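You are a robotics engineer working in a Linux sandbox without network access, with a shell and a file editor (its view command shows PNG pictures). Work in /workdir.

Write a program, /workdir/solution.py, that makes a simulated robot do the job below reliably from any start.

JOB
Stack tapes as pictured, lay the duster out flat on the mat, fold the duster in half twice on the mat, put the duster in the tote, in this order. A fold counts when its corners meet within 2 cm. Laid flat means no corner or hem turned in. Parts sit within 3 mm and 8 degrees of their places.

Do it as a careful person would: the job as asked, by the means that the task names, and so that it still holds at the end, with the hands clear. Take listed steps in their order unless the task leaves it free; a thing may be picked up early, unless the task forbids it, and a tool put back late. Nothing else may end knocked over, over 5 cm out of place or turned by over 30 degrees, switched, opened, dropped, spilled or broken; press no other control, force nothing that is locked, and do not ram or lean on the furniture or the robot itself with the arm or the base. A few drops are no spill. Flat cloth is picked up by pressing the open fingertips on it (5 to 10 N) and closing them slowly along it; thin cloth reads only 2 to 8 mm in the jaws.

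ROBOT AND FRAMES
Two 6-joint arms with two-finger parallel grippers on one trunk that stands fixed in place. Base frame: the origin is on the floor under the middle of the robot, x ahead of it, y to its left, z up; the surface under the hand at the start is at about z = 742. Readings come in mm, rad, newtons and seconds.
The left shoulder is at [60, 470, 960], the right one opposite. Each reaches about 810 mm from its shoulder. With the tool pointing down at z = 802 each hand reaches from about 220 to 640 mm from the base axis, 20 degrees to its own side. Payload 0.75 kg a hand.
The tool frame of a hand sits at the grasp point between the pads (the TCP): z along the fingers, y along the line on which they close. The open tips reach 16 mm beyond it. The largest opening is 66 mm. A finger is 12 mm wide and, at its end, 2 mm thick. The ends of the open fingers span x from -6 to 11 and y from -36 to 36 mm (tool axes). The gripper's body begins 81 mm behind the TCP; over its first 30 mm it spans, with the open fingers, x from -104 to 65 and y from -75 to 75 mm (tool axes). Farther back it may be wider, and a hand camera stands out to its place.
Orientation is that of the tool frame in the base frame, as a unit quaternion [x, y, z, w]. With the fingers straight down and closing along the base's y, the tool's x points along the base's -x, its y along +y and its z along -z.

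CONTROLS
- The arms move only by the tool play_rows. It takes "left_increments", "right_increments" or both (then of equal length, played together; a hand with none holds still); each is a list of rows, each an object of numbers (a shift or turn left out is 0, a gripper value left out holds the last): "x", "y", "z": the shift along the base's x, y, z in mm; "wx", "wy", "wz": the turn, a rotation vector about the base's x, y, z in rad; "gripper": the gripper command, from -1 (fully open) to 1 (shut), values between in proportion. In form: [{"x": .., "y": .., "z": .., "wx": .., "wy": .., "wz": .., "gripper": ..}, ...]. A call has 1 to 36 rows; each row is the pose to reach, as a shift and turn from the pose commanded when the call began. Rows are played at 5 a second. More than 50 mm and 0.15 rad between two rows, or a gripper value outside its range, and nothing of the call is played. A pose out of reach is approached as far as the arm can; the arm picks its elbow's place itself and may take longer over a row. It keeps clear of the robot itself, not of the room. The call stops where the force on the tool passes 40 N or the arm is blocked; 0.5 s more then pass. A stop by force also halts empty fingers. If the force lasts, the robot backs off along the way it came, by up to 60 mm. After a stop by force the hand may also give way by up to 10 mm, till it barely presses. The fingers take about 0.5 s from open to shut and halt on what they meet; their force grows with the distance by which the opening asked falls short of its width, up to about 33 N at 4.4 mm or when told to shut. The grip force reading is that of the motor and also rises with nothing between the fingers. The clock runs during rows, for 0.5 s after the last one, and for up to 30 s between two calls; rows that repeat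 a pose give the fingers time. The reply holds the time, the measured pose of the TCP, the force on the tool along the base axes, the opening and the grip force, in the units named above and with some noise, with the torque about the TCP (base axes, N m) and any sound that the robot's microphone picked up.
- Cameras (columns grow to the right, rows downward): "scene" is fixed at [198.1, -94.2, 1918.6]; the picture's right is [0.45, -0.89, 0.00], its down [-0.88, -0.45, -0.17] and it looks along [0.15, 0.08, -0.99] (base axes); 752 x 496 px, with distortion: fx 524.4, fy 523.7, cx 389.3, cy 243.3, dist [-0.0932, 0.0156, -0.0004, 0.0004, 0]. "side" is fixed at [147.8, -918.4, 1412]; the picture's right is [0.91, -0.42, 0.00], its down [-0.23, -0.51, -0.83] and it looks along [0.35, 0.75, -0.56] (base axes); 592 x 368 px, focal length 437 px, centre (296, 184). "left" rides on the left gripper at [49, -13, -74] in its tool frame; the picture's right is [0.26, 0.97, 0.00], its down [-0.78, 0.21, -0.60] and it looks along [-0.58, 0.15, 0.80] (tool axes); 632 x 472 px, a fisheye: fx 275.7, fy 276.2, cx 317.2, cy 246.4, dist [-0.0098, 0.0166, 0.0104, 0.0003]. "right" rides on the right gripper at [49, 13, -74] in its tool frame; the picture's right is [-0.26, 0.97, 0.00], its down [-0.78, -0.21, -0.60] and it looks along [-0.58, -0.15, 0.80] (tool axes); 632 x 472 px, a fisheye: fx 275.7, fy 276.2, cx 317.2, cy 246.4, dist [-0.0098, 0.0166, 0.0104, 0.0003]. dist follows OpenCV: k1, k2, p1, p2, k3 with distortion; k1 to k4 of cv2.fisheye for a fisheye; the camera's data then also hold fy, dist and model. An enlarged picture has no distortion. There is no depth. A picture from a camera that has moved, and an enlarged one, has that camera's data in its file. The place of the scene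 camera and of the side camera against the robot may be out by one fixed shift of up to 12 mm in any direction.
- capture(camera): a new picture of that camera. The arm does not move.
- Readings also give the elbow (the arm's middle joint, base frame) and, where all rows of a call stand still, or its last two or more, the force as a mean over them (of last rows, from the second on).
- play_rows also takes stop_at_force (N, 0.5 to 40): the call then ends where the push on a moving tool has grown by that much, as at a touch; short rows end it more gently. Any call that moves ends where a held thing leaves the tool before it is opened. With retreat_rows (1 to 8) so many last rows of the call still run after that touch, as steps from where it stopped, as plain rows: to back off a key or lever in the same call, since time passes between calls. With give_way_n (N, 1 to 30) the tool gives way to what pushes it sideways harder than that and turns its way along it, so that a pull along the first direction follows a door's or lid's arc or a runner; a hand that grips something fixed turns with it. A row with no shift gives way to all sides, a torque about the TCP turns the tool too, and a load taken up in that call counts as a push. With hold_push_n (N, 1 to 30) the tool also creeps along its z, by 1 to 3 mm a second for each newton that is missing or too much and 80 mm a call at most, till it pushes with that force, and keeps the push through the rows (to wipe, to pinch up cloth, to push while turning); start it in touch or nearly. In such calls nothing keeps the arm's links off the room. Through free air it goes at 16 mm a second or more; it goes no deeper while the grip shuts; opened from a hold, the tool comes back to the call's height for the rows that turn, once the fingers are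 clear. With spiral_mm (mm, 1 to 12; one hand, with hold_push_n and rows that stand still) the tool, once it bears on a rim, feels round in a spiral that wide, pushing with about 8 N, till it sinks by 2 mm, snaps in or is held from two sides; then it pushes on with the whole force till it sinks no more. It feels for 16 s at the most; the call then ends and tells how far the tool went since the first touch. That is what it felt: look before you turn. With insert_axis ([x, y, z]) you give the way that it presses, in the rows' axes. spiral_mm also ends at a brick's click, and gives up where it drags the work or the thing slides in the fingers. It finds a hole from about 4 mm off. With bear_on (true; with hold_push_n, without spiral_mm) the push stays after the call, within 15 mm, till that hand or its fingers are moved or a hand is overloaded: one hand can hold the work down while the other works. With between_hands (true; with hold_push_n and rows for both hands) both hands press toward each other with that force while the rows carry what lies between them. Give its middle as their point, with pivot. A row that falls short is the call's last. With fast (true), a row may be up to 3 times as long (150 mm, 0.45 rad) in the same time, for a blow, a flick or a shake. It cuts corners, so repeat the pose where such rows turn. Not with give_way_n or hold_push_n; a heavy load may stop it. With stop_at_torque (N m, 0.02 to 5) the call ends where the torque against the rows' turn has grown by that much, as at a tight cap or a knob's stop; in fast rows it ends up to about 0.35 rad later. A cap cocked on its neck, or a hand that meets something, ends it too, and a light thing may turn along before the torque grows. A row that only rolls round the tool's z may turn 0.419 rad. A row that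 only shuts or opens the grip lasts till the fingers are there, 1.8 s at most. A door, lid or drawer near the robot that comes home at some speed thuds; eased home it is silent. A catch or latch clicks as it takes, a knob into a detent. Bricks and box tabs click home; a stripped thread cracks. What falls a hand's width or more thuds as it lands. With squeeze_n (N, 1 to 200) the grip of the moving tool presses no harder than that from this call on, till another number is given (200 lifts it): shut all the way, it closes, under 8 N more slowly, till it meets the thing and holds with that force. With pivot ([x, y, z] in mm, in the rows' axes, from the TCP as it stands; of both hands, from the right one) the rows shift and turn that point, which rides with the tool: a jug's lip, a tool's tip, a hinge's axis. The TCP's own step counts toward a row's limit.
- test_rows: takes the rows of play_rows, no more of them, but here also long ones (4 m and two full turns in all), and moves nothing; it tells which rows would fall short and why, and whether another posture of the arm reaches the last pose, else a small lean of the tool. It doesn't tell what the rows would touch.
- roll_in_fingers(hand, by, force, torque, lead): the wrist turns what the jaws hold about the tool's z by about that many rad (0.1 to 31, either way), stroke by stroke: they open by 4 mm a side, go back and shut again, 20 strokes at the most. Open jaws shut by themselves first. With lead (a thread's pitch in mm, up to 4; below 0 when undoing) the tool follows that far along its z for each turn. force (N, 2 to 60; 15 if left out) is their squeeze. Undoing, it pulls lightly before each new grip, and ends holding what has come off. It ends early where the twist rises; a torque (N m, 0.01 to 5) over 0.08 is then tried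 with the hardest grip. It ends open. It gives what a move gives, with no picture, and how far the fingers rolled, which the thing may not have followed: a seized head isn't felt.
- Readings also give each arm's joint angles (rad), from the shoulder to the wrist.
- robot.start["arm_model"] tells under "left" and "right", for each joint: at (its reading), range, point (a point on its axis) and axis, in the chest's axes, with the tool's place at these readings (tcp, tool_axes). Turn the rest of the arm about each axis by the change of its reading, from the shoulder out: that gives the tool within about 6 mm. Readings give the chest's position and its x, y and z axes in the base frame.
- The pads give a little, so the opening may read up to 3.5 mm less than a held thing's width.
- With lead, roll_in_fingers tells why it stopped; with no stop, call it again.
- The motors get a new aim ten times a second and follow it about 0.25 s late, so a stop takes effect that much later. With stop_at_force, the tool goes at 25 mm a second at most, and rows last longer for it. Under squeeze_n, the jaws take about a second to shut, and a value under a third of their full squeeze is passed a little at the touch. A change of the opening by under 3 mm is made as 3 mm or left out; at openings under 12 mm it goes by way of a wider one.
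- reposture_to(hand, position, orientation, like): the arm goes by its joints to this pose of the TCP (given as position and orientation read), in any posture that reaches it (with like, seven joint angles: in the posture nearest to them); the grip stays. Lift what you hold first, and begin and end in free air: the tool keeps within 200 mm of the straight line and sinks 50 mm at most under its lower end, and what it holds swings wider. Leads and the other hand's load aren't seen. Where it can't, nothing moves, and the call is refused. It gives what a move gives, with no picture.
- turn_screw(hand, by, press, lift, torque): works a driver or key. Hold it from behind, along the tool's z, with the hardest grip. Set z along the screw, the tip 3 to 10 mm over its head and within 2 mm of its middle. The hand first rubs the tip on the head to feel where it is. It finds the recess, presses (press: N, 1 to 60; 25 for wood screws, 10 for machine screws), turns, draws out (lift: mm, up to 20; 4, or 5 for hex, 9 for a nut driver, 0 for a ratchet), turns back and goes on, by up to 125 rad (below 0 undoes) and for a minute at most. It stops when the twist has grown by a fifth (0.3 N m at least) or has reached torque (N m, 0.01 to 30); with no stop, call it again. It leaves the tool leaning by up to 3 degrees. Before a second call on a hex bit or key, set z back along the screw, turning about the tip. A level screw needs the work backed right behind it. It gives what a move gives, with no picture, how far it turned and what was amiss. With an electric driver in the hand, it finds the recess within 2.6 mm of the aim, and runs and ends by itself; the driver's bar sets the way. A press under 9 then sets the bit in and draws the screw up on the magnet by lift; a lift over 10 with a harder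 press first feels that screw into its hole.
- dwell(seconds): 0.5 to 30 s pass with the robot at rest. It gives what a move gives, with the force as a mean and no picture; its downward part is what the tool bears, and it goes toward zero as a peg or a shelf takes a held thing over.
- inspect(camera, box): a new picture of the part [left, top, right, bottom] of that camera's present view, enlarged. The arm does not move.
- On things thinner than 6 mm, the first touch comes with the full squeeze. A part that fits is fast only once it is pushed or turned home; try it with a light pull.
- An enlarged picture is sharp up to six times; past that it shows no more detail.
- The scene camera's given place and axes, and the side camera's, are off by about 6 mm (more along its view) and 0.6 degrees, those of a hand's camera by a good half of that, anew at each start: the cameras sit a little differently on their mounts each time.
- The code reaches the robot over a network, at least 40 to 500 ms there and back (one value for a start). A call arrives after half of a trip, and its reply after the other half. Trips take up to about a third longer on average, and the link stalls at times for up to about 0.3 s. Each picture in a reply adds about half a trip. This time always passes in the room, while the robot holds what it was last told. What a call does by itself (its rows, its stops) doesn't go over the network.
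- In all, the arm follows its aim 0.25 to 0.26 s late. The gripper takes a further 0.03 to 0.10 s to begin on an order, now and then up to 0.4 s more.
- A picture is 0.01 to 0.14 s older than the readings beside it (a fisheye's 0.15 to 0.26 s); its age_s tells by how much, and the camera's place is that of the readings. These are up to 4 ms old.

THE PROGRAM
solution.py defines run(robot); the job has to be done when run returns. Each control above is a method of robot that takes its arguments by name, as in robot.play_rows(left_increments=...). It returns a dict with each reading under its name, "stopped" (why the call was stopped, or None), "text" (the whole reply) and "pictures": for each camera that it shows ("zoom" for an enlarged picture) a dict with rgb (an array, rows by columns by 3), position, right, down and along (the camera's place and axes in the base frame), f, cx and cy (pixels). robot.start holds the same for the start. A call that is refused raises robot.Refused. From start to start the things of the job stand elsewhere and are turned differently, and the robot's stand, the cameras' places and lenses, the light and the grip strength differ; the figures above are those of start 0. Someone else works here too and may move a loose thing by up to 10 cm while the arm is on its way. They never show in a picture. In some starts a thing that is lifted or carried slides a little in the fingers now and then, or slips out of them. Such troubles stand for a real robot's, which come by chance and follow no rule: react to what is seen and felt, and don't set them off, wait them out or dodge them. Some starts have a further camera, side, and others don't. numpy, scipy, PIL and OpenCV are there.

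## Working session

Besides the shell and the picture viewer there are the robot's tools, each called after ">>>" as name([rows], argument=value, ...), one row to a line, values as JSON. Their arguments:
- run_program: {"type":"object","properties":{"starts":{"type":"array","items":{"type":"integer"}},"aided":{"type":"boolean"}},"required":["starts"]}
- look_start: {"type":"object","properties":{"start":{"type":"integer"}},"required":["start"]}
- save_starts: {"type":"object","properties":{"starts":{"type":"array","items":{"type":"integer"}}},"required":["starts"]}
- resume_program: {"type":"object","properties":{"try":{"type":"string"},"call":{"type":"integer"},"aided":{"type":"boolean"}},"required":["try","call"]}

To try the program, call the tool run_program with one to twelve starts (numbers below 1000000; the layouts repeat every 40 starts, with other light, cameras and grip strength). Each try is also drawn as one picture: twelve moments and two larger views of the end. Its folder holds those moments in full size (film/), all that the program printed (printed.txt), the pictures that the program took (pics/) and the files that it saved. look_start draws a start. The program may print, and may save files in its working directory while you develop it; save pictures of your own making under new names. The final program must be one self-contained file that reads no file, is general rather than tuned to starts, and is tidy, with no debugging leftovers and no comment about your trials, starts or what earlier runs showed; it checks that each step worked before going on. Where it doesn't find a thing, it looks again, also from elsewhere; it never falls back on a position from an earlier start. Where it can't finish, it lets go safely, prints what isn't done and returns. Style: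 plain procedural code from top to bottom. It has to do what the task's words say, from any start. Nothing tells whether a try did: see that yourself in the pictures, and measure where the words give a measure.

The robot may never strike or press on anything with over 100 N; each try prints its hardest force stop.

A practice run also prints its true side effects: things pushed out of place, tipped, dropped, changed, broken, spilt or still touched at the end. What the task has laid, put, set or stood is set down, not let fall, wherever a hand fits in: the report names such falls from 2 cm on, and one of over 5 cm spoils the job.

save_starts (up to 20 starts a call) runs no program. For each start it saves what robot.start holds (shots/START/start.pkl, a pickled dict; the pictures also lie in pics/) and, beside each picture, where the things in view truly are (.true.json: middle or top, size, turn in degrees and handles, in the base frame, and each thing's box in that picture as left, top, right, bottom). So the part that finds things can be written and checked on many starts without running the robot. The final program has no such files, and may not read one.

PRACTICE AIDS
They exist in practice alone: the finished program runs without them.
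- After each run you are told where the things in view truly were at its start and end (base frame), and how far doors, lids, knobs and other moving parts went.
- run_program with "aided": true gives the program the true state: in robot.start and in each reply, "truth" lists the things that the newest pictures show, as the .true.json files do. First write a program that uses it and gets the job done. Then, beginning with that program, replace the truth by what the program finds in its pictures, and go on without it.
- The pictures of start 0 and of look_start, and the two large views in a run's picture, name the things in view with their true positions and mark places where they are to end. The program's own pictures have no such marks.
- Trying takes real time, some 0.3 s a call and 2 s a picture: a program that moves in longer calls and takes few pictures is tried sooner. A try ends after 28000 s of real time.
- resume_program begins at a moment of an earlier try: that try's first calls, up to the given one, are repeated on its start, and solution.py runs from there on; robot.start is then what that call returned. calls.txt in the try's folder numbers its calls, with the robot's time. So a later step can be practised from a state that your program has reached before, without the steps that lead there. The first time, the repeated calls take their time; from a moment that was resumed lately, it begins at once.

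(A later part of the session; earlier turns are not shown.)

View /workdir/tmp/sheet0.png

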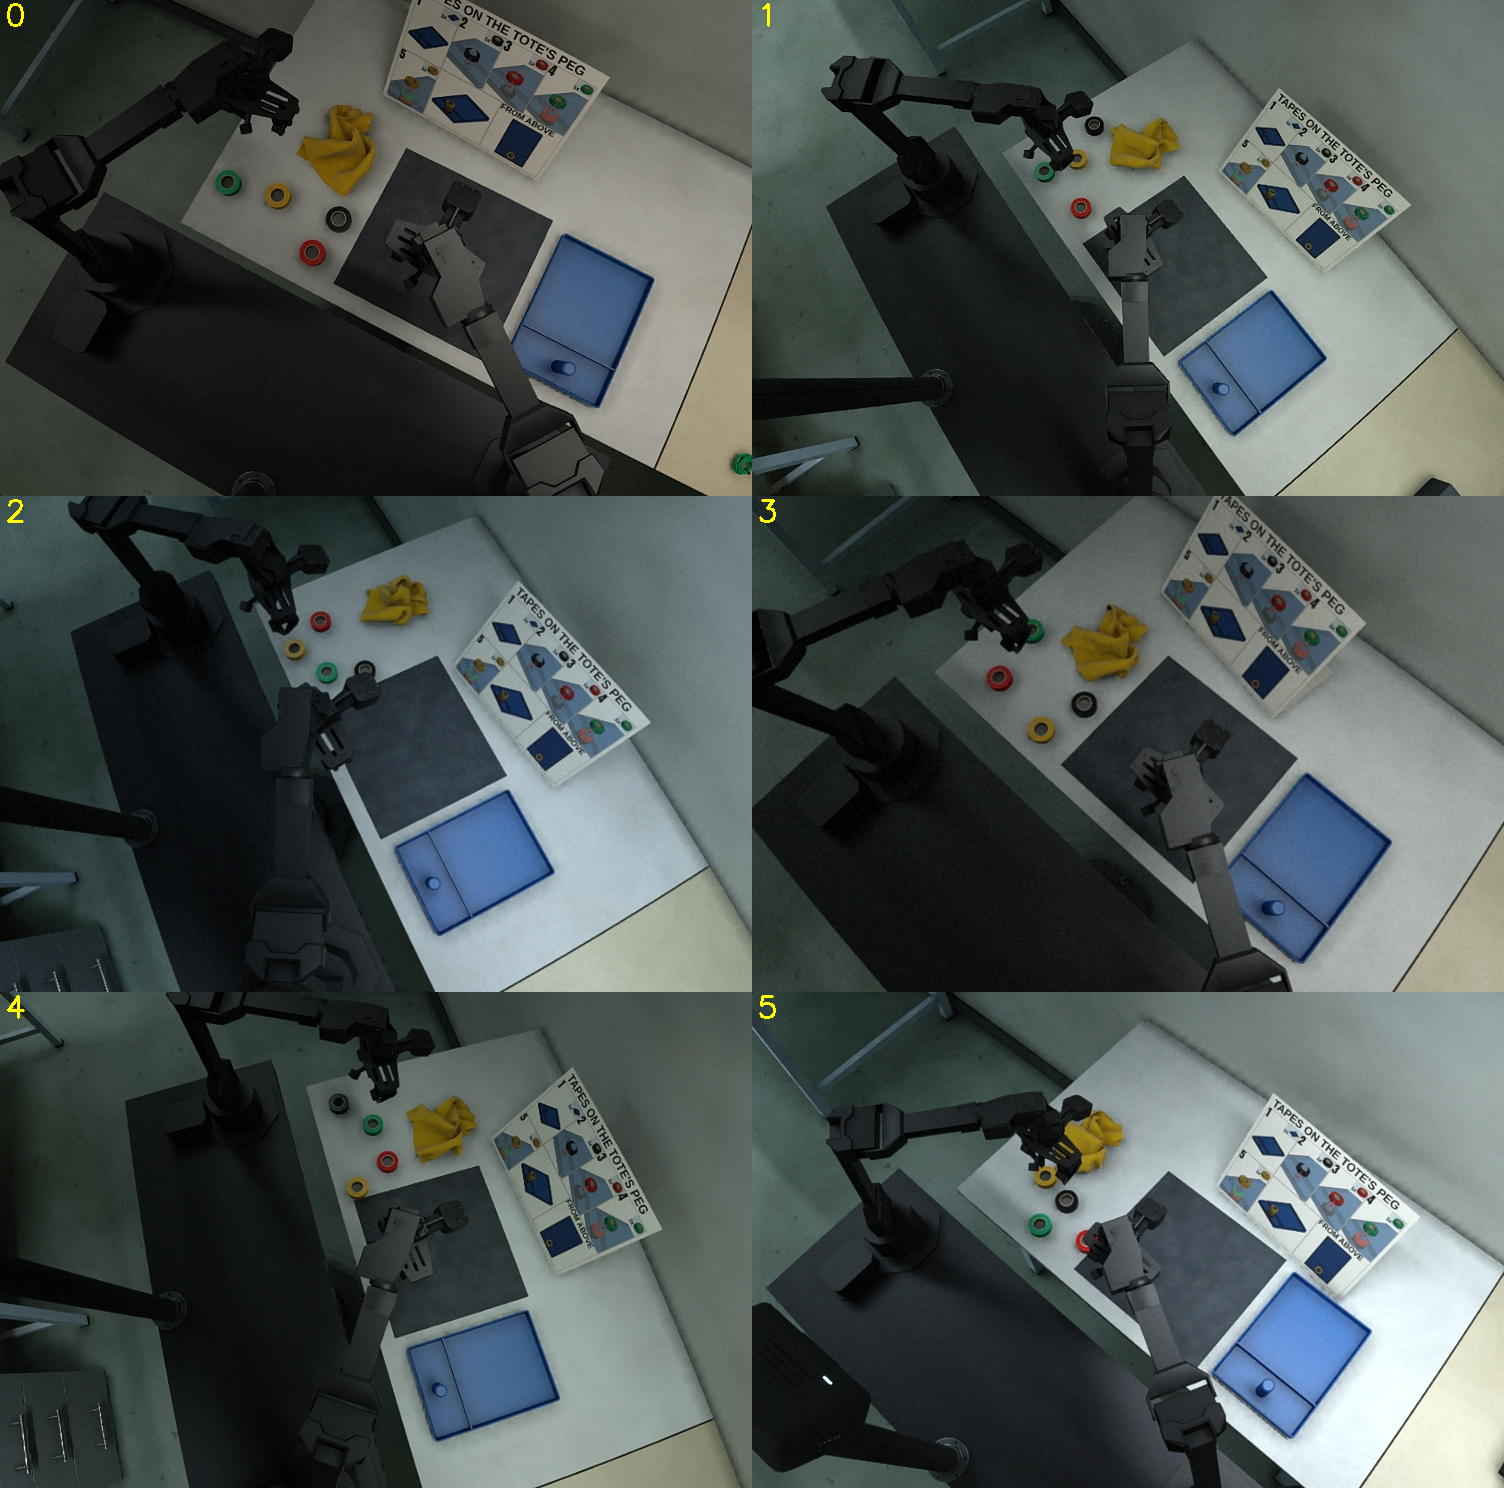

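View /workdir/tmp/sheet6.png

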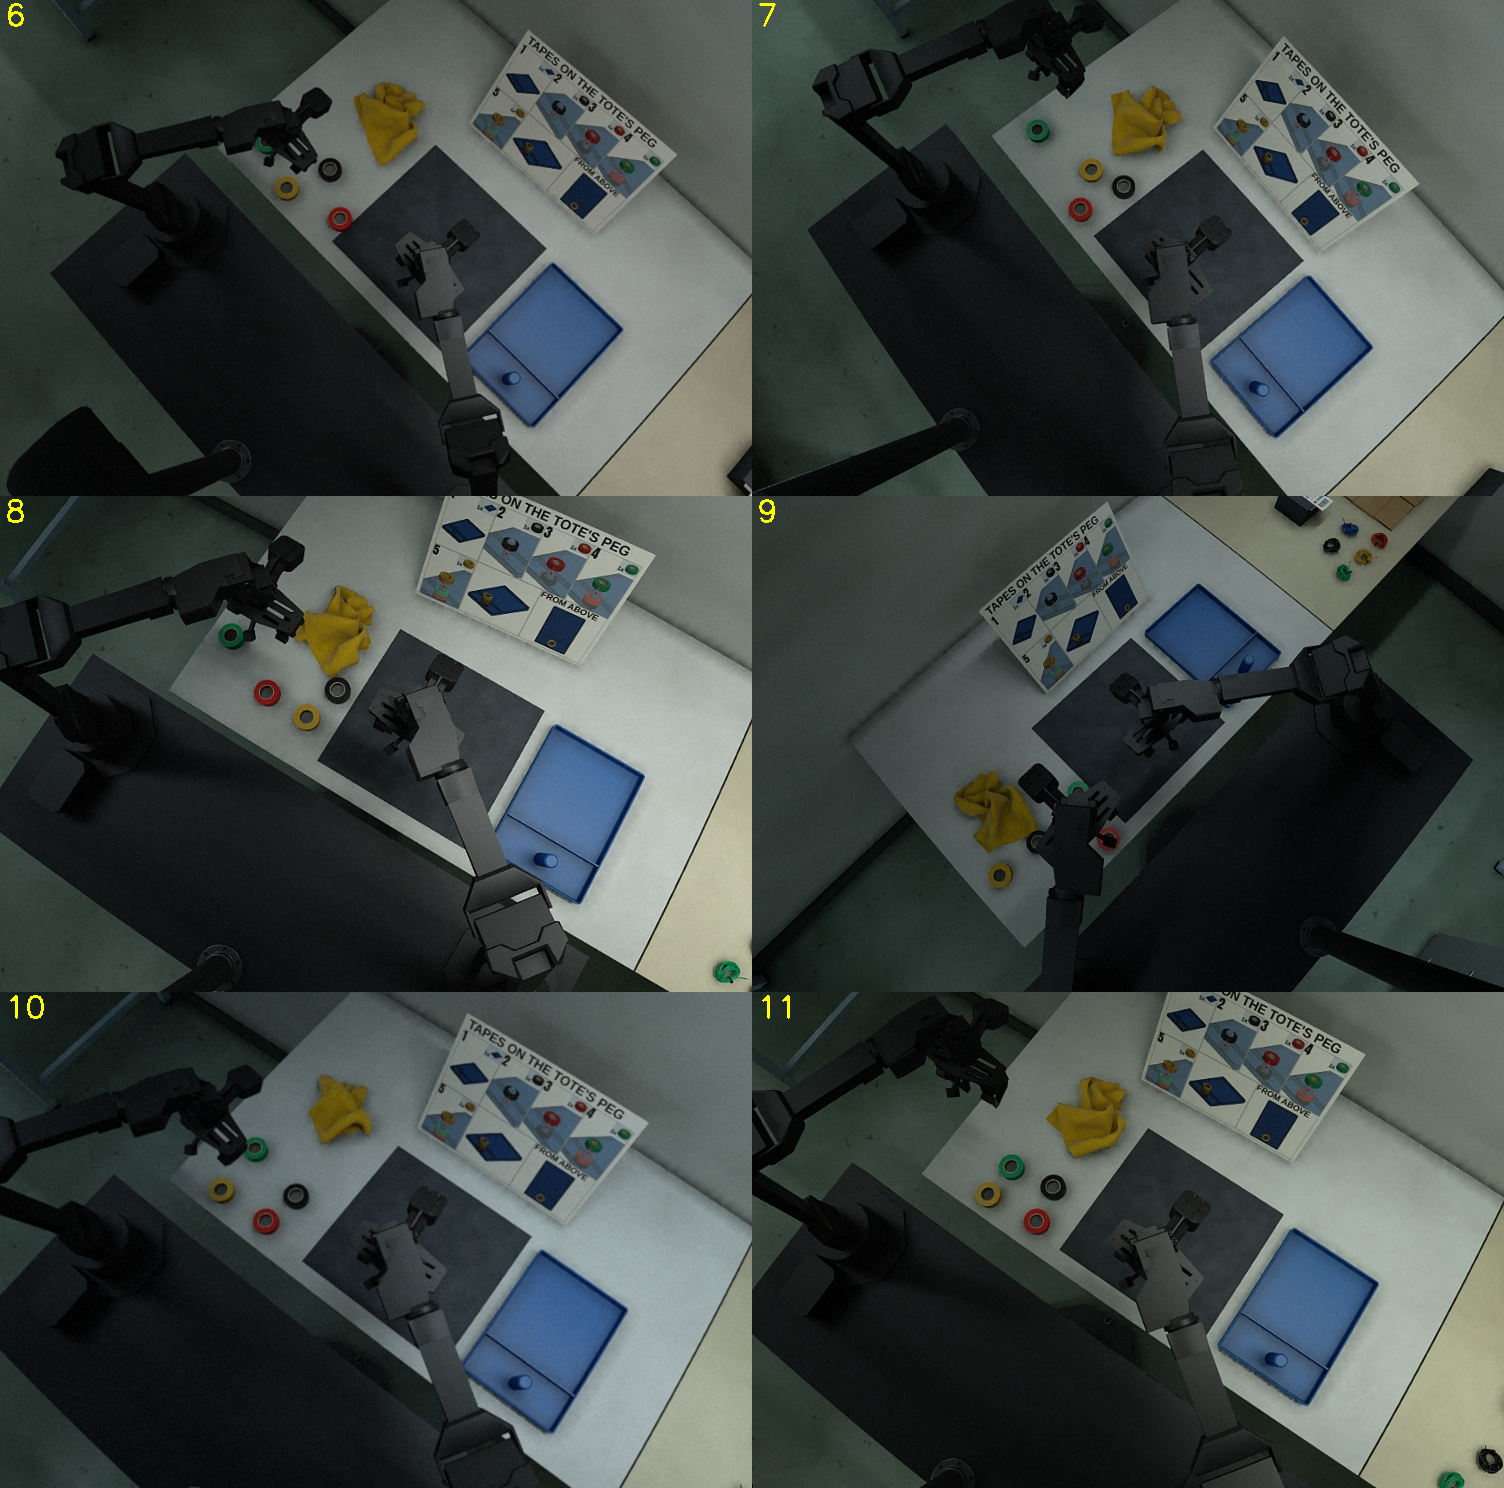

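View /workdir/tmp/sheet12.png

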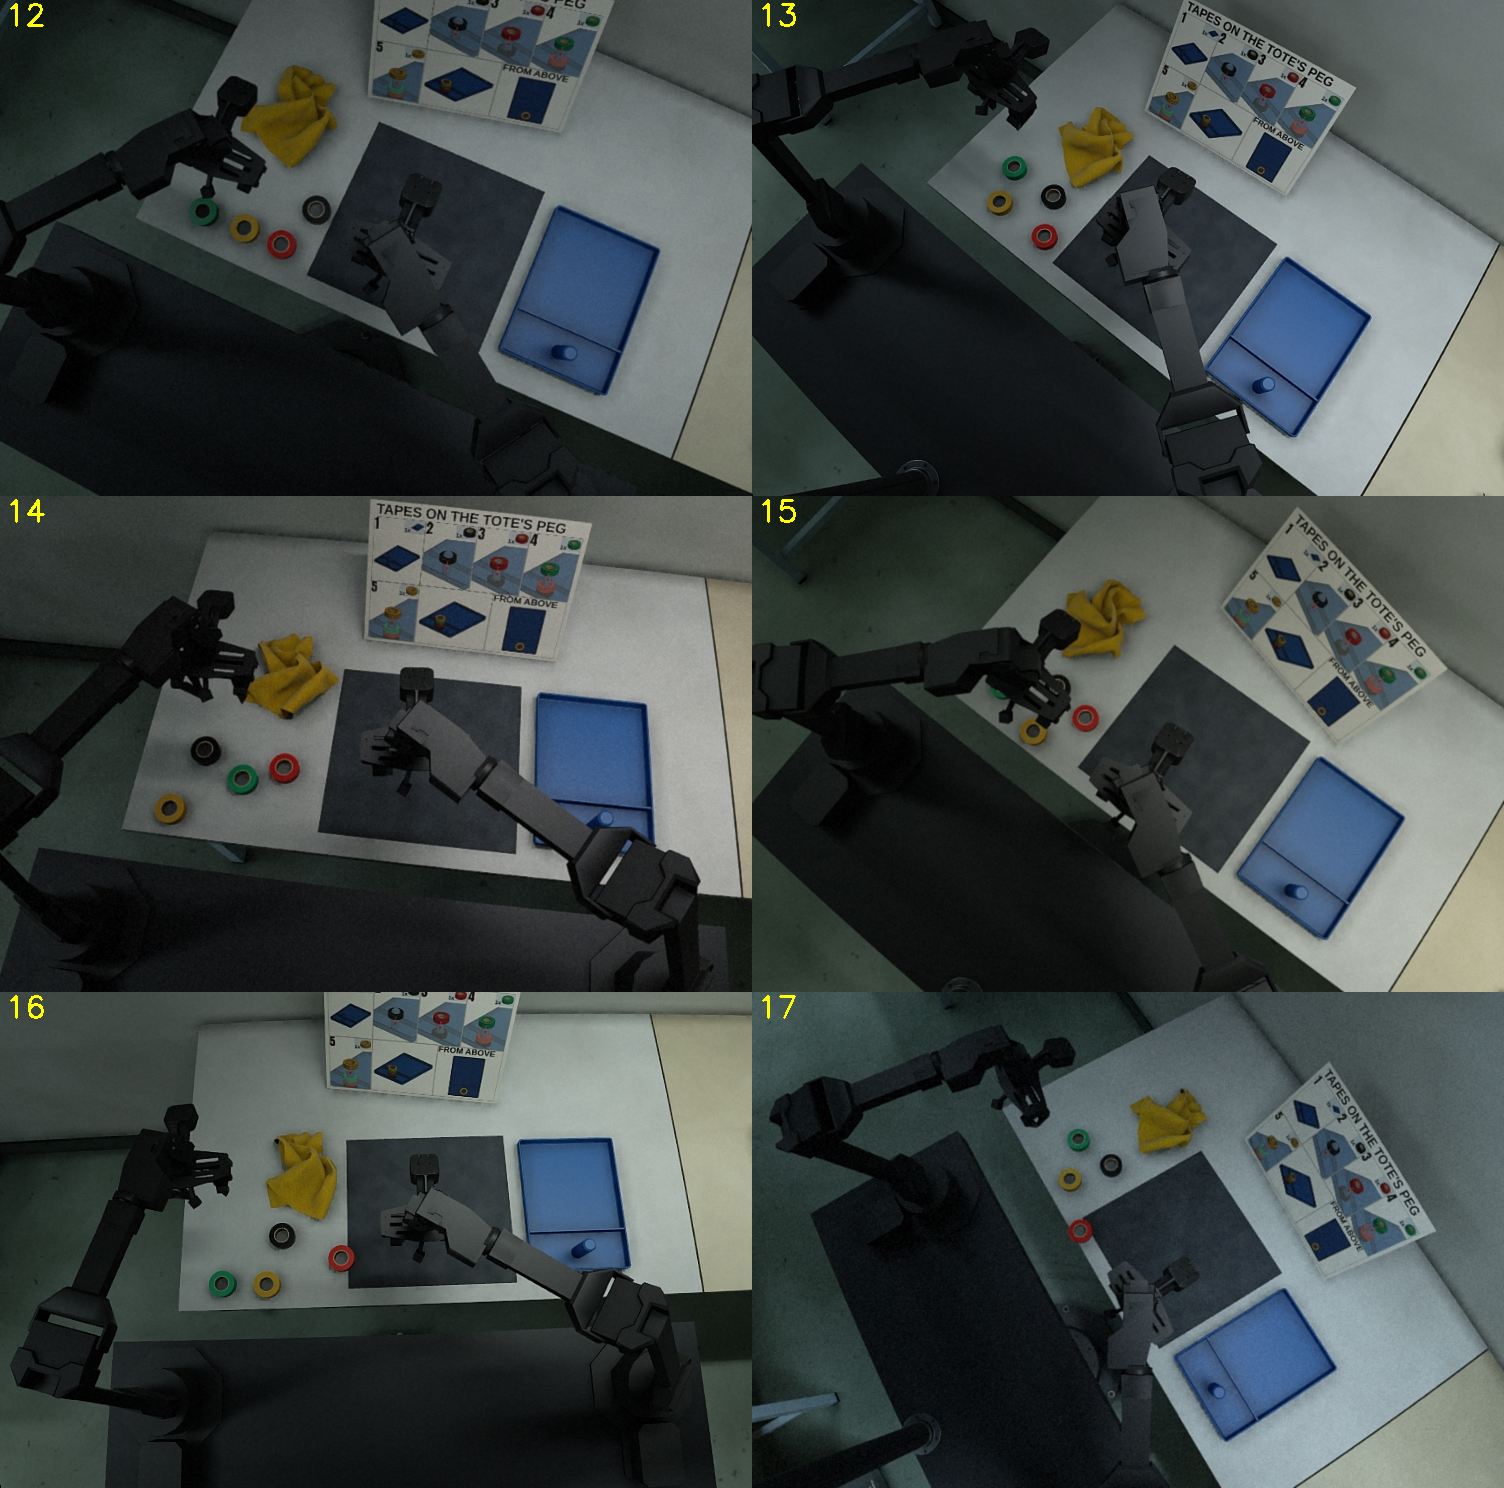

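```bash
cd /workdir; cat > solution.py <<'EOF'
import time, pickle
import numpy as np
from scipy.spatial.transform import Rotation as Rot

def run(robot):
    t0=time.time()
    log=[]
    def rec(tag,r):
        print('==',tag,'real %.1f'%(time.time()-t0)); print(r['text'][:1500]); print(list(r.keys()), list(r.get('pictures',{}).keys()))
        log.append((tag,r))
        return r
    s=robot.start
    print(s.get('truth'))
    print([a for a in dir(robot) if not a.startswith('_')])
    lp=np.array(s['left_position']); rp=np.array(s['right_position'])
    dl=np.array([300,520,1000])-lp; dr=np.array([300,-640,1000])-rp
    n=14
    rows=lambda d:[dict(x=float(d[0]*k/n),y=float(d[1]*k/n),z=float(d[2]*k/n)) for k in range(1,n+1)]
    r=rec('test',robot.test_rows(left_increments=rows(dl),right_increments=rows(dr)))
    r=rec('move',robot.play_rows(left_increments=rows(dl),right_increments=rows(dr)))
    r=rec('dwell',robot.dwell(seconds=5))
    r=rec('scene',robot.capture(camera='scene'))
    r=rec('zoom duster',robot.inspect(camera='scene',box=[276,90,396,210]))
    r=rec('zoom peg',robot.inspect(camera='scene',box=[500,310,620,420]))
    r=rec('zoom card',robot.inspect(camera='scene',box=[380,0,620,190]))
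    r=rec('zoom tapes',robot.inspect(camera='scene',box=[200,160,370,280]))
    r=rec('zoom mat',robot.inspect(camera='scene',box=[320,130,570,380]))
    r=rec('right',robot.capture(camera='right'))
    r=rec('zoom side',robot.inspect(camera='side',box=[215,280,315,360]))
    pickle.dump(log,open('log.pkl','wb'))
EOF
```

```text
(no output)
```

>>> run_program(starts=[0], aided=true)

```text
start 0: the program ran to its end; ended at 10 s after 11 calls; force stops 0; side effects: none; picture: runs/002_start0/film.png
truly, at the start (base frame, mm): black tape roll middle [372.0, 129.0, 749.0], turned 34.0 degrees; red tape roll middle [277.0, 145.0, 749.0], turned 92.0 degrees; green tape roll middle [330.0, 399.0, 749.0], turned 91.0 degrees; yellow tape roll middle [356.0, 279.0, 749.0], turned -162.0 degrees; duster middle [538.0, 201.0, 758.0], its own corners [[592.0, 240.0, 741.0], [631.0, 174.0, 754.0], [463.0, 193.0, 741.0], [465.0, 296.0, 741.0]], 26% lying open; mat top [418.0, -118.0, 742.0], turned -90.0 degrees; tote top [463.0, -453.0, 744.0], turned -90.0 degrees
truly, at the end (base frame, mm): black tape roll middle [372.0, 129.0, 749.0], turned 34.0 degrees; red tape roll middle [277.0, 145.0, 749.0], turned 92.0 degrees; green tape roll middle [330.0, 399.0, 749.0], turned 91.0 degrees; yellow tape roll middle [356.0, 279.0, 749.0], turned -162.0 degrees; duster middle [538.0, 201.0, 758.0], its own corners [[592.0, 240.0, 741.0], [631.0, 174.0, 754.0], [463.0, 193.0, 741.0], [465.0, 296.0, 741.0]], 26% lying open; mat top [418.0, -118.0, 742.0], turned -90.0 degrees; tote top [463.0, -453.0, 744.0], turned -90.0 degrees; tote middle [418.0, -453.0, 782.0], turned -90.0 degrees; wire hank middle [295.0, -931.0, 753.0], turned 90.0 degrees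; wire hank middle [383.0, -974.0, 753.0], turned 90.0 degrees
 z of", 'chest position', 'chest axes', 'truth', 'pictures'] []
== dwell real 5.7
time_s: 9.1
left_position: [300.4, 519.2, 1004.1]
left_orientation: [0.001, 1.0, -0.004, -0.009]
left_wrist_force: [5.7, -0.3, 1.3]
left_mean force: [5.12, 0.73, 1.5]
left_wrist_torque: [-0.04, 0.15, 0.03]
left_grip_width: 65.9
left_grip_force: 0.1
left_joint angles: [-0.206, -0.344, 0.0, 2.112, 0.005, 1.393, -0.209]
left_elbow: [15.8, 461.2, 1262.9]
right_position: [297.4, -634.5, 1002.2]
right_orientation: [-0.002, 1.0, 0.006, -0.007]
right_wrist_force: [-3.0, 2.5, -1.4]
right_mean force: [-3.61, 2.81, -1.39]
right_wrist_torque: [0.09, 0.13, -0.03]
right_grip_width: 65.9
right_grip_force: 0.1
right_joint angles: [-0.607, -0.197, 0.0, 1.983, 0.002, 1.375, -0.611]
right_elbow: [60.0, -470.0, 1266.0]
chest position: [0.0, -0.1, 960.0]
chest axes: [[1.0, 0.0, 0.0], [0.0, 1.0, 0.0], [0.0, 0.0, 1.0]]
['stopped', 'text', 'time_s', 'left_position', 'left_orientation', 'left_wrist_force', 'left_mean force', 'left_wrist_torque', 'left_grip_width', 'left_grip_force', 'left_joint angles', 'left_elbow', 'right_position', 'right_orientation', 'right_wrist_force', 'right_mean force', 'right_wrist_torque', 'right_grip_width', 'right_grip_force', 'right_joint angles', 'right_elbow', 'chest position', 'chest axes', 'truth', 'pictures'] []
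== scene real 7.1
taken
['stopped', 'text', 'taken', 'truth', 'pictures'] ['scene']
== zoom duster real 8.0
4.07 times; it has an f, cx and cy of its own
['stopped', 'text', '4.07 times; it has an f, cx and cy of its own', 'truth', 'pictures'] ['zoom']
== zoom peg real 8.8
4.32 times; it has an f, cx and cy of its own
['stopped', 'text', '4.32 times; it has an f, cx and cy of its own', 'truth', 'pictures'] ['zoom']
== zoom card real 9.7
2.49 times; it has an f, cx and cy of its own
['stopped', 'text', '2.49 times; it has an f, cx and cy of its own', 'truth', 'pictures'] ['zoom']
== zoom tapes real 10.5
4.08 times; it has an f, cx and cy of its own
['stopped', 'text', '4.08 times; it has an f, cx and cy of its own', 'truth', 'pictures'] ['zoom']
== zoom mat real 11.4
1.95 times; it has an f, cx and cy of its own
['stopped', 'text', '1.95 times; it has an f, cx and cy of its own', 'truth', 'pictures'] ['zoom']
== right real 13.0
taken
['stopped', 'text', 'taken', 'truth', 'pictures'] ['right']
== zoom side real 13.7
4.60 times; it has an f, cx and cy of its own
['stopped', 'text', '4.60 times; it has an f, cx and cy of its own', 'truth', 'pictures'] ['zoom']
```

```bash
cd /workdir; ls -R | grep -v shots | head -30; ls -d */
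```

```text
.:
pics
runs
solution.py
start0
tmp

./pics:

./runs:
002_start0

./runs/002_start0:
calls.txt
film
film.png
log.pkl
pics
printed.txt
solution.py

./runs/002_start0/film:
00_0s.png
01_0s.png
02_9s.png
03_9s.png
04_9s.png
05_9s.png
06_9s.png
07_9s.png
pics/
runs/
shots/
start0/
tmp/
```

```bash
cd /workdir; head -c 5000 runs/002_start0/printed.txt; cat runs/002_start0/calls.txt; ls runs/002_start0/pics; cat runs/002_start0/pics/*zoom.json
```

```text
[{'name': 'black tape roll', 'centre': [372.0, 129.0, 749.0], 'size': [58.0, 58.0, 19.0], 'yaw': 34.0, 'tilt': 0, 'foot_top_z': [740.0, 759.0]}, {'name': 'red tape roll', 'centre': [277.0, 145.0, 749.0], 'size': [58.0, 58.0, 19.0], 'yaw': 92.0, 'tilt': 0, 'foot_top_z': [740.0, 759.0]}, {'name': 'green tape roll', 'centre': [330.0, 399.0, 749.0], 'size': [58.0, 58.0, 19.0], 'yaw': 91.0, 'tilt': 0, 'foot_top_z': [740.0, 759.0]}, {'name': 'yellow tape roll', 'centre': [356.0, 279.0, 749.0], 'size': [58.0, 58.0, 19.0], 'yaw': -162.0, 'tilt': 0, 'foot_top_z': [740.0, 759.0]}, {'name': 'duster', 'centre': [538.0, 201.0, 758.0], 'corners': [[429.0, 141.0, 745.0], [550.0, 126.0, 773.0], [628.0, 246.0, 743.0], [465.0, 296.0, 741.0]], 'top_z': 804.0, 'own_corners': [[592.0, 240.0, 741.0], [631.0, 174.0, 754.0], [463.0, 193.0, 741.0], [465.0, 296.0, 741.0]], 'lies_open': 0.26}, {'name': 'mat', 'top': [418.0, -118.0, 742.0], 'size': [380.0, 360.0], 'yaw': -90.0}, {'name': 'tote', 'top': [463.0, -453.0, 744.0], 'size': [220.0, 220.0], 'yaw': -90.0}]
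['Refused', 'start']
== test real 0.3
every row is in reach
['stopped', 'text', 'every row is in reach', 'truth', 'pictures'] []
== move real 2.6
time_s: 3.5
left_position: [301.1, 519.2, 1004.5]
left_orientation: [0.001, 1.0, -0.004, -0.009]
left_wrist_force: [6.2, 1.3, 2.9]
left_wrist_torque: [-0.08, 0.19, 0.01]
left_grip_width: 65.9
left_grip_force: 0.0
left_joint angles: [-0.206, -0.342, 0.0, 2.108, 0.005, 1.395, -0.208]
left_elbow: [15.8, 461.2, 1262.9]
right_position: [296.3, -633.5, 1001.6]
right_orientation: [-0.001, 1.0, 0.008, -0.008]
right_wrist_force: [-4.6, 3.4, -2.6]
right_wrist_torque: [0.19, 0.16, 0.0]
right_grip_width: 65.9
right_grip_force: 0.1
right_joint angles: [-0.607, -0.199, 0.0, 1.988, 0.002, 1.377, -0.609]
right_elbow: [59.0, -469.1, 1265.9]
left joints allow a turn about the tool's z of: [2.793, -3.142]
right joints allow a turn about the tool's z of: [3.665, -2.443]
chest position: [0.0, -0.1, 960.0]
chest axes: [[1.0, 0.0, 0.0], [0.0, 1.0, 0.0], [0.0, 0.0, 1.0]]
['stopped', 'text', 'time_s', 'left_position', 'left_orientation', 'left_wrist_force', 'left_wrist_torque', 'left_grip_width', 'left_grip_force', 'left_joint angles', 'left_elbow', 'right_position', 'right_orientation', 'right_wrist_force', 'right_wrist_torque', 'right_grip_width', 'right_grip_force', 'right_joint angles', 'right_elbow', "left joints allow a turn about the tool's z of", "right joints allow a turn about the tool's z of", 'chest position', 'chest axes', 'truth', 'pictures'] []
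== dwell real 5.7
time_s: 9.1
left_position: [300.4, 519.2, 1004.1]
left_orientation: [0.001, 1.0, -0.004, -0.009]
left_wrist_force: [5.7, -0.3, 1.3]
left_mean force: [5.12, 0.73, 1.5]
left_wrist_torque: [-0.04, 0.15, 0.03]
left_grip_width: 65.9
left_grip_force: 0.1
left_joint angles: [-0.206, -0.344, 0.0, 2.112, 0.005, 1.393, -0.209]
left_elbow: [15.8, 461.2, 1262.9]
right_position: [297.4, -634.5, 1002.2]
right_orientation: [-0.002, 1.0, 0.006, -0.007]
right_wrist_force: [-3.0, 2.5, -1.4]
right_mean force: [-3.61, 2.81, -1.39]
right_wrist_torque: [0.09, 0.13, -0.03]
right_grip_width: 65.9
right_grip_force: 0.1
right_joint angles: [-0.607, -0.197, 0.0, 1.983, 0.002, 1.375, -0.611]
right_elbow: [60.0, -470.0, 1266.0]
chest position: [0.0, -0.1, 960.0]
chest axes: [[1.0, 0.0, 0.0], [0.0, 1.0, 0.0], [0.0, 0.0, 1.0]]
['stopped', 'text', 'time_s', 'left_position', 'left_orientation', 'left_wrist_force', 'left_mean force', 'left_wrist_torque', 'left_grip_width', 'left_grip_force', 'left_joint angles', 'left_elbow', 'right_position', 'right_orientation', 'right_wrist_force', 'right_mean force', 'right_wrist_torque', 'right_grip_width', 'right_grip_force', 'right_joint angles', 'right_elbow', 'chest position', 'chest axes', 'truth', 'pictures'] []
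== scene real 7.1
taken
['stopped', 'text', 'taken', 'truth', 'pictures'] ['scene']
== zoom duster real 8.0
4.07 times; it has an f, cx and cy of its own
['stopped', 'text', '4.07 times; it has an f, cx and cy of its own', 'truth', 'pictures'] ['zoom']
== zoom peg real 8.8
4.32 times; it has an f, cx and cy of its own
['stopped', 'text', '4.32 times; it has an f, cx and cy of its own', 'truth', 'pictures'] ['zoom']
== zoom card real 9.7
2.49 times; it has an f, cx and cy of its own
['stopped', 'text', '2.49 times; it has an f, cx and cy of its own', 'truth', 'pictures'] ['zoom']
== zoom tapes real 10.5
4.08 times; it has an f, cx and cy of its own
['stopped', 'text', '4.08 times; it has an f, cx and cy of its own', 'truth', 'pictures'] ['zoom']
== zoom mat real 11.4
1.95 times; it has an f, cx and cy of its own
['stopped', 'text', '1.95 times; it has an f, cx and cy of its own', 'truth', 'pictures'] ['zoom']
== right real 13.0
taken
['stopped', 'text', 'taken', 'truth', 'pictures'] ['right']
== zoom side real 13.7
4.60 times; it has an f, cx and cy of its own
['stopped', 'text', '4.60 times; it has an f, cx and cy of its own', 'truth', 'pictures'] ['zoom']
1 0.1 s test_rows
2 3.5 s play_rows
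3 9.1 s dwell
4 9.1 s capture
5 9.3 s inspect
6 9.4 s inspect
7 9.6 s inspect
8 9.7 s inspect
9 9.8 s inspect
10 10.0 s capture
11 10.1 s inspect
000_left.json
000_left.png
000_right.json
000_right.png
000_scene.json
000_scene.png
000_side.json
000_side.png
005_scene.json
005_scene.png
006_zoom.json
006_zoom.png
007_zoom.json
007_zoom.png
008_zoom.json
008_zoom.png
009_zoom.json
009_zoom.png
010_zoom.json
010_zoom.png
011_right.json
011_right.png
012_zoom.json
012_zoom.png
{"position": [198.1, -94.2, 1918.6], "right": [0.4541, -0.8909, 0.0], "down": [-0.878, -0.4475, -0.1695], "along": [0.1511, 0.077, -0.9855], "f": 2135.8, "cx": 595.8, "cy": 633.0, "age_s": 0.023}{"position": [198.1, -94.2, 1918.6], "right": [0.4541, -0.8909, 0.0], "down": [-0.878, -0.4475, -0.1695], "along": [0.1511, 0.077, -0.9855], "f": 2266.4, "cx": -377.6, "cy": -290.5, "age_s": 0.02}{"position": [198.1, -94.2, 1918.6], "right": [0.4541, -0.8909, 0.0], "down": [-0.878, -0.4475, -0.1695], "along": [0.1511, 0.077, -0.9855], "f": 1306.0, "cx": 89.4, "cy": 630.0, "age_s": 0.037}{"position": [198.1, -94.2, 1918.6], "right": [0.4541, -0.8909, 0.0], "down": [-0.878, -0.4475, -0.1695], "along": [0.1511, 0.077, -0.9855], "f": 2137.3, "cx": 806.9, "cy": 345.0, "age_s": 0.034}{"position": [198.1, -94.2, 1918.6], "right": [0.4541, -0.8909, 0.0], "down": [-0.878, -0.4475, -0.1695], "along": [0.1511, 0.077, -0.9855], "f": 1024.5, "cx": 264.6, "cy": 224.8, "age_s": 0.021}{"position": [147.8, -918.4, 1412.0], "right": [0.9087, -0.4174, 0.0], "down": [-0.2348, -0.5112, -0.8268], "along": [0.3451, 0.7513, -0.5625], "f": 2010.1, "cx": 438.6, "cy": -441.6, "age_s": 0.052}
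```

```bash
cd /workdir; cat > mont.py <<'EOF'
import sys, cv2, numpy as np, os
def mont(files, out, cols=3, w=None):
    ims=[cv2.imread(f) if isinstance(f,str) else f for f in files]
    if w: ims=[cv2.resize(i,(w,int(i.shape[0]*w/i.shape[1])),interpolation=cv2.INTER_AREA) for i in ims]
    H=max(i.shape[0] for i in ims); W=max(i.shape[1] for i in ims)
    rows=(len(ims)+cols-1)//cols
    o=np.zeros((rows*H,cols*W,3),np.uint8)
    for k,i in enumerate(ims):
        i=i.copy()
        if isinstance(files[k],str): cv2.putText(i,os.path.basename(files[k])[:-4],(3,14),0,0.5,(255,255,0),1)
        o[k//cols*H:k//cols*H+i.shape[0],k%cols*W:k%cols*W+i.shape[1]]=i
    cv2.imwrite(out,o)
if __name__=='__main__':
    mont(sys.argv[4:],sys.argv[1],int(sys.argv[2]),int(sys.argv[3]) or None)
EOF
python3 mont.py tmp/m.png 3 0 $(ls runs/002_start0/pics/*.png | grep -v 000_)
```

```text
(no output)
```

View /workdir/tmp/m.png

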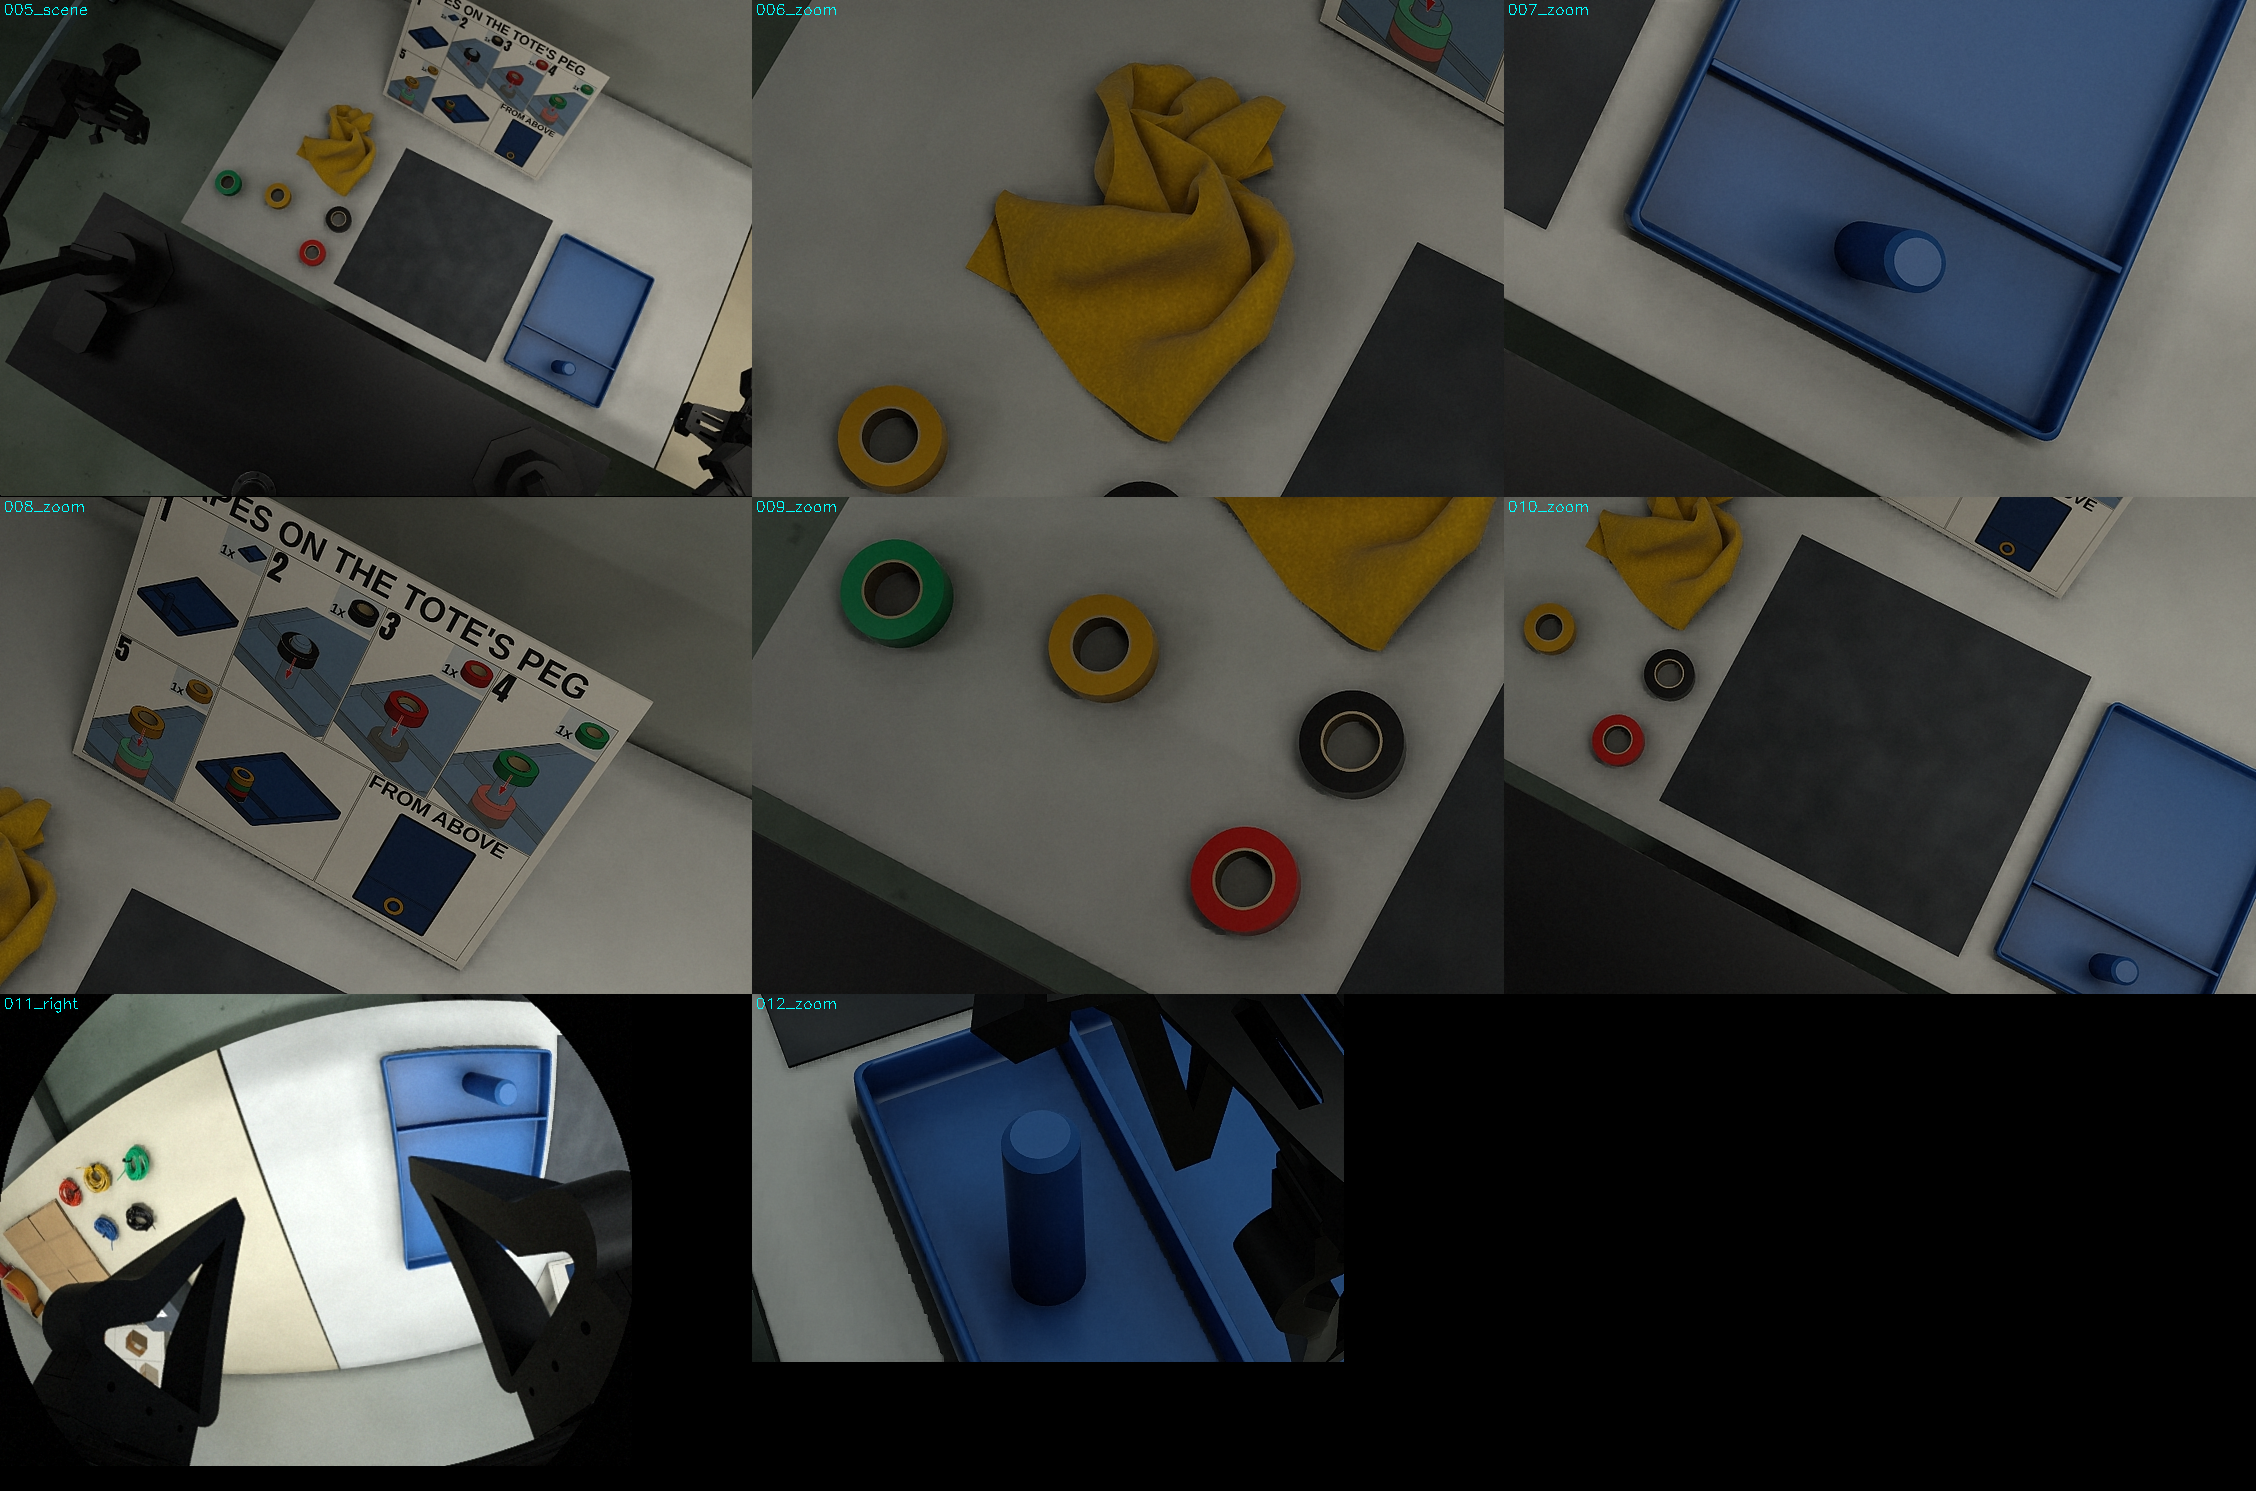

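```bash
cd /workdir; cat > lib0.py <<'EOF'
import time, pickle
import numpy as np, cv2
from scipy.spatial.transform import Rotation as Rot, Slerp

HANDS=('left','right')
S={'t0':time.time()}
LOG=[]
def log(tag,r,**k):
    LOG.append(dict(tag=tag,r={a:b for a,b in r.items() if a!='text'},**k))
def save():
    pickle.dump(LOG,open('log.pkl','wb'))
def init(robot):
    S['robot']=robot; S['r']=robot.start
    S['cmd']={h:pose(h) for h in HANDS}
    S['grip']={h:-1.0 for h in HANDS}
    S['sh']={'left':np.array([60,470,960.]),'right':np.array([60,-470,960.])}
def pose(h):
    r=S['r']; return np.array(r[h+'_position'],float), Rot.from_quat(r[h+'_orientation']).as_matrix()
def tool(yaw,tilt=0.):
    f=np.array([np.cos(yaw),np.sin(yaw),0]); y=np.array([-np.sin(yaw),np.cos(yaw),0]); z=np.sin(tilt)*f-np.cos(tilt)*np.array([0,0,1.])
    return np.column_stack([np.cross(y,z),y,z])
def heading(h,p):
    d=np.asarray(p)[:2]-S['sh'][h][:2]; return np.arctan2(d[1],d[0])
def reach_ok(h,p,R,lim=585):
    w=np.asarray(p)-200*R[:,2]-S['sh'][h]; d=np.linalg.norm(w)
    if d>lim or d<150: return False
    el=np.arcsin(w[2]/d)+np.arccos((306**2+d*d-300**2)/(2*306*d))
    return el>np.radians(11)
def lean(h,p,yaw=None):
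    if yaw is None: yaw=heading(h,p)
    for t in np.radians(np.arange(0,91,1)):
        if reach_ok(h,p,tool(yaw,t)): return t
    return None
def play(tag='',**k):
    r=S['robot'].play_rows(**k); S['r']=r
    return r
def go(targets,step=40.,turn=0.12,hold=0,grip=None,tag='go',**opts):
    """targets: hand -> list of (p,R) way points in commanded coordinates"""
    nseg=max(len(v) for v in targets.values())
    paths={h:[] for h in targets}; cur={h:S['cmd'][h] for h in targets}
    for s in range(nseg):
        n=1
        for h,v in targets.items():
            p,R=v[min(s,len(v)-1)]; p0,R0=cur[h]
            n=max(n,int(np.ceil(np.linalg.norm(p-p0)/step)),int(np.ceil(Rot.from_matrix(R@R0.T).magnitude()/turn)))
        for h,v in targets.items():
            p,R=v[min(s,len(v)-1)]; p0,R0=cur[h]; w=Rot.from_matrix(R@R0.T).as_rotvec()
            for k in range(1,n+1): paths[h].append((p0+(np.asarray(p)-p0)*k/n,Rot.from_rotvec(w*k/n).as_matrix()@R0))
            cur[h]=(np.asarray(p,float),R)
    for h in paths: paths[h]+= [paths[h][-1]]*hold
    return follow(paths,grip,tag,**opts)
def follow(paths,grip=None,tag='go',**opts):
    N=len(next(iter(paths.values())))
    for a in range(0,N,36):
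        k={}
        for h,pp in paths.items():
            p0,R0=S['cmd'][h]; rows=[]
            for i,(p,R) in enumerate(pp[a:a+36]):
                d=p-p0; w=Rot.from_matrix(R@R0.T).as_rotvec()
                row=dict(zip(('x','y','z','wx','wy','wz'),map(float,(*d,*w))))
                if grip and h in grip:
                    g=grip[h]; row['gripper']=float(g[a+i] if np.ndim(g) else g)
                rows.append(row)
            k[h+'_increments']=rows
        r=play(**k,**opts)
        for h,pp in paths.items():
            S['cmd'][h]=pp[a:a+36][-1] if not (r['stopped'] or 'hold_push_n' in opts) else pose(h)
        log(tag,r,cmd=dict(S['cmd']))
        if r['stopped']:
            print(tag,'STOPPED',r['stopped']); break
    return r
def snap(cam,tag='',box=None):
    r=S['robot'].capture(camera=cam) if box is None else S['robot'].inspect(camera=cam,box=[int(b) for b in box])
    log('pic '+tag,r,cam=cam,read={a:b for a,b in S['r'].items() if a not in('text','pictures','truth')},cmd=dict(S['cmd']))
    S['truth']=r.get('truth')
    return next(iter(r['pictures'].values()))
def thing(name,truth=None):
    return [t for t in (truth or S['truth']) if t['name']==name][0]
def show(h,tag=''):
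    r=S['r']; p,R=pose(h); c,Rc=S['cmd'][h]
    print('%6.1f %5.0f %s %s pos %s err %s rot %s F %s w %.1f gf %.1f'%(r['time_s'],time.time()-S['t0'],tag,h,p.round(1),(p-c).round(1),np.degrees(Rot.from_matrix(R@Rc.T).as_rotvec()).round(1),r.get(h+'_mean force',r[h+'_wrist_force']),r[h+'_grip_width'],r[h+'_grip_force']))
PARK={'left':(np.array([300,520,1000.]),tool(0)),'right':(np.array([300,-600,1000.]),tool(0))}
EOF
cat > exp.py <<'EOF'
def run(robot):
    init(robot)
    S['truth']=robot.start['truth']
    m=np.array(thing('mat')['top'])
    go({h:[PARK[h]] for h in HANDS})
    snap('scene')
    rng=np.random.default_rng(1)
    for h in HANDS:
        sg=1 if h=='left' else -1
        n=0
        while n<16:
            p=m+[rng.uniform(-190,110),sg*rng.uniform(-80,190),rng.uniform(90,230)]
            if h=='left' and p[1]>m[1]+120: p[2]=max(p[2],870)
            yaw=heading(h,p)+rng.uniform(-0.9,0.9)*(1 if n%2 else 0.3)
            t=lean(h,p,yaw)
            if t is None or t>0.7: continue
            n+=1
            go({h:[(p,tool(yaw,t))]},hold=2); show(h,'y %.2f t %.2f'%(yaw,t))
            snap(h,'cal')
        go({h:[PARK[h]]})
    save()
EOF
cat lib0.py exp.py > solution.py
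```

```text
(no output)
```

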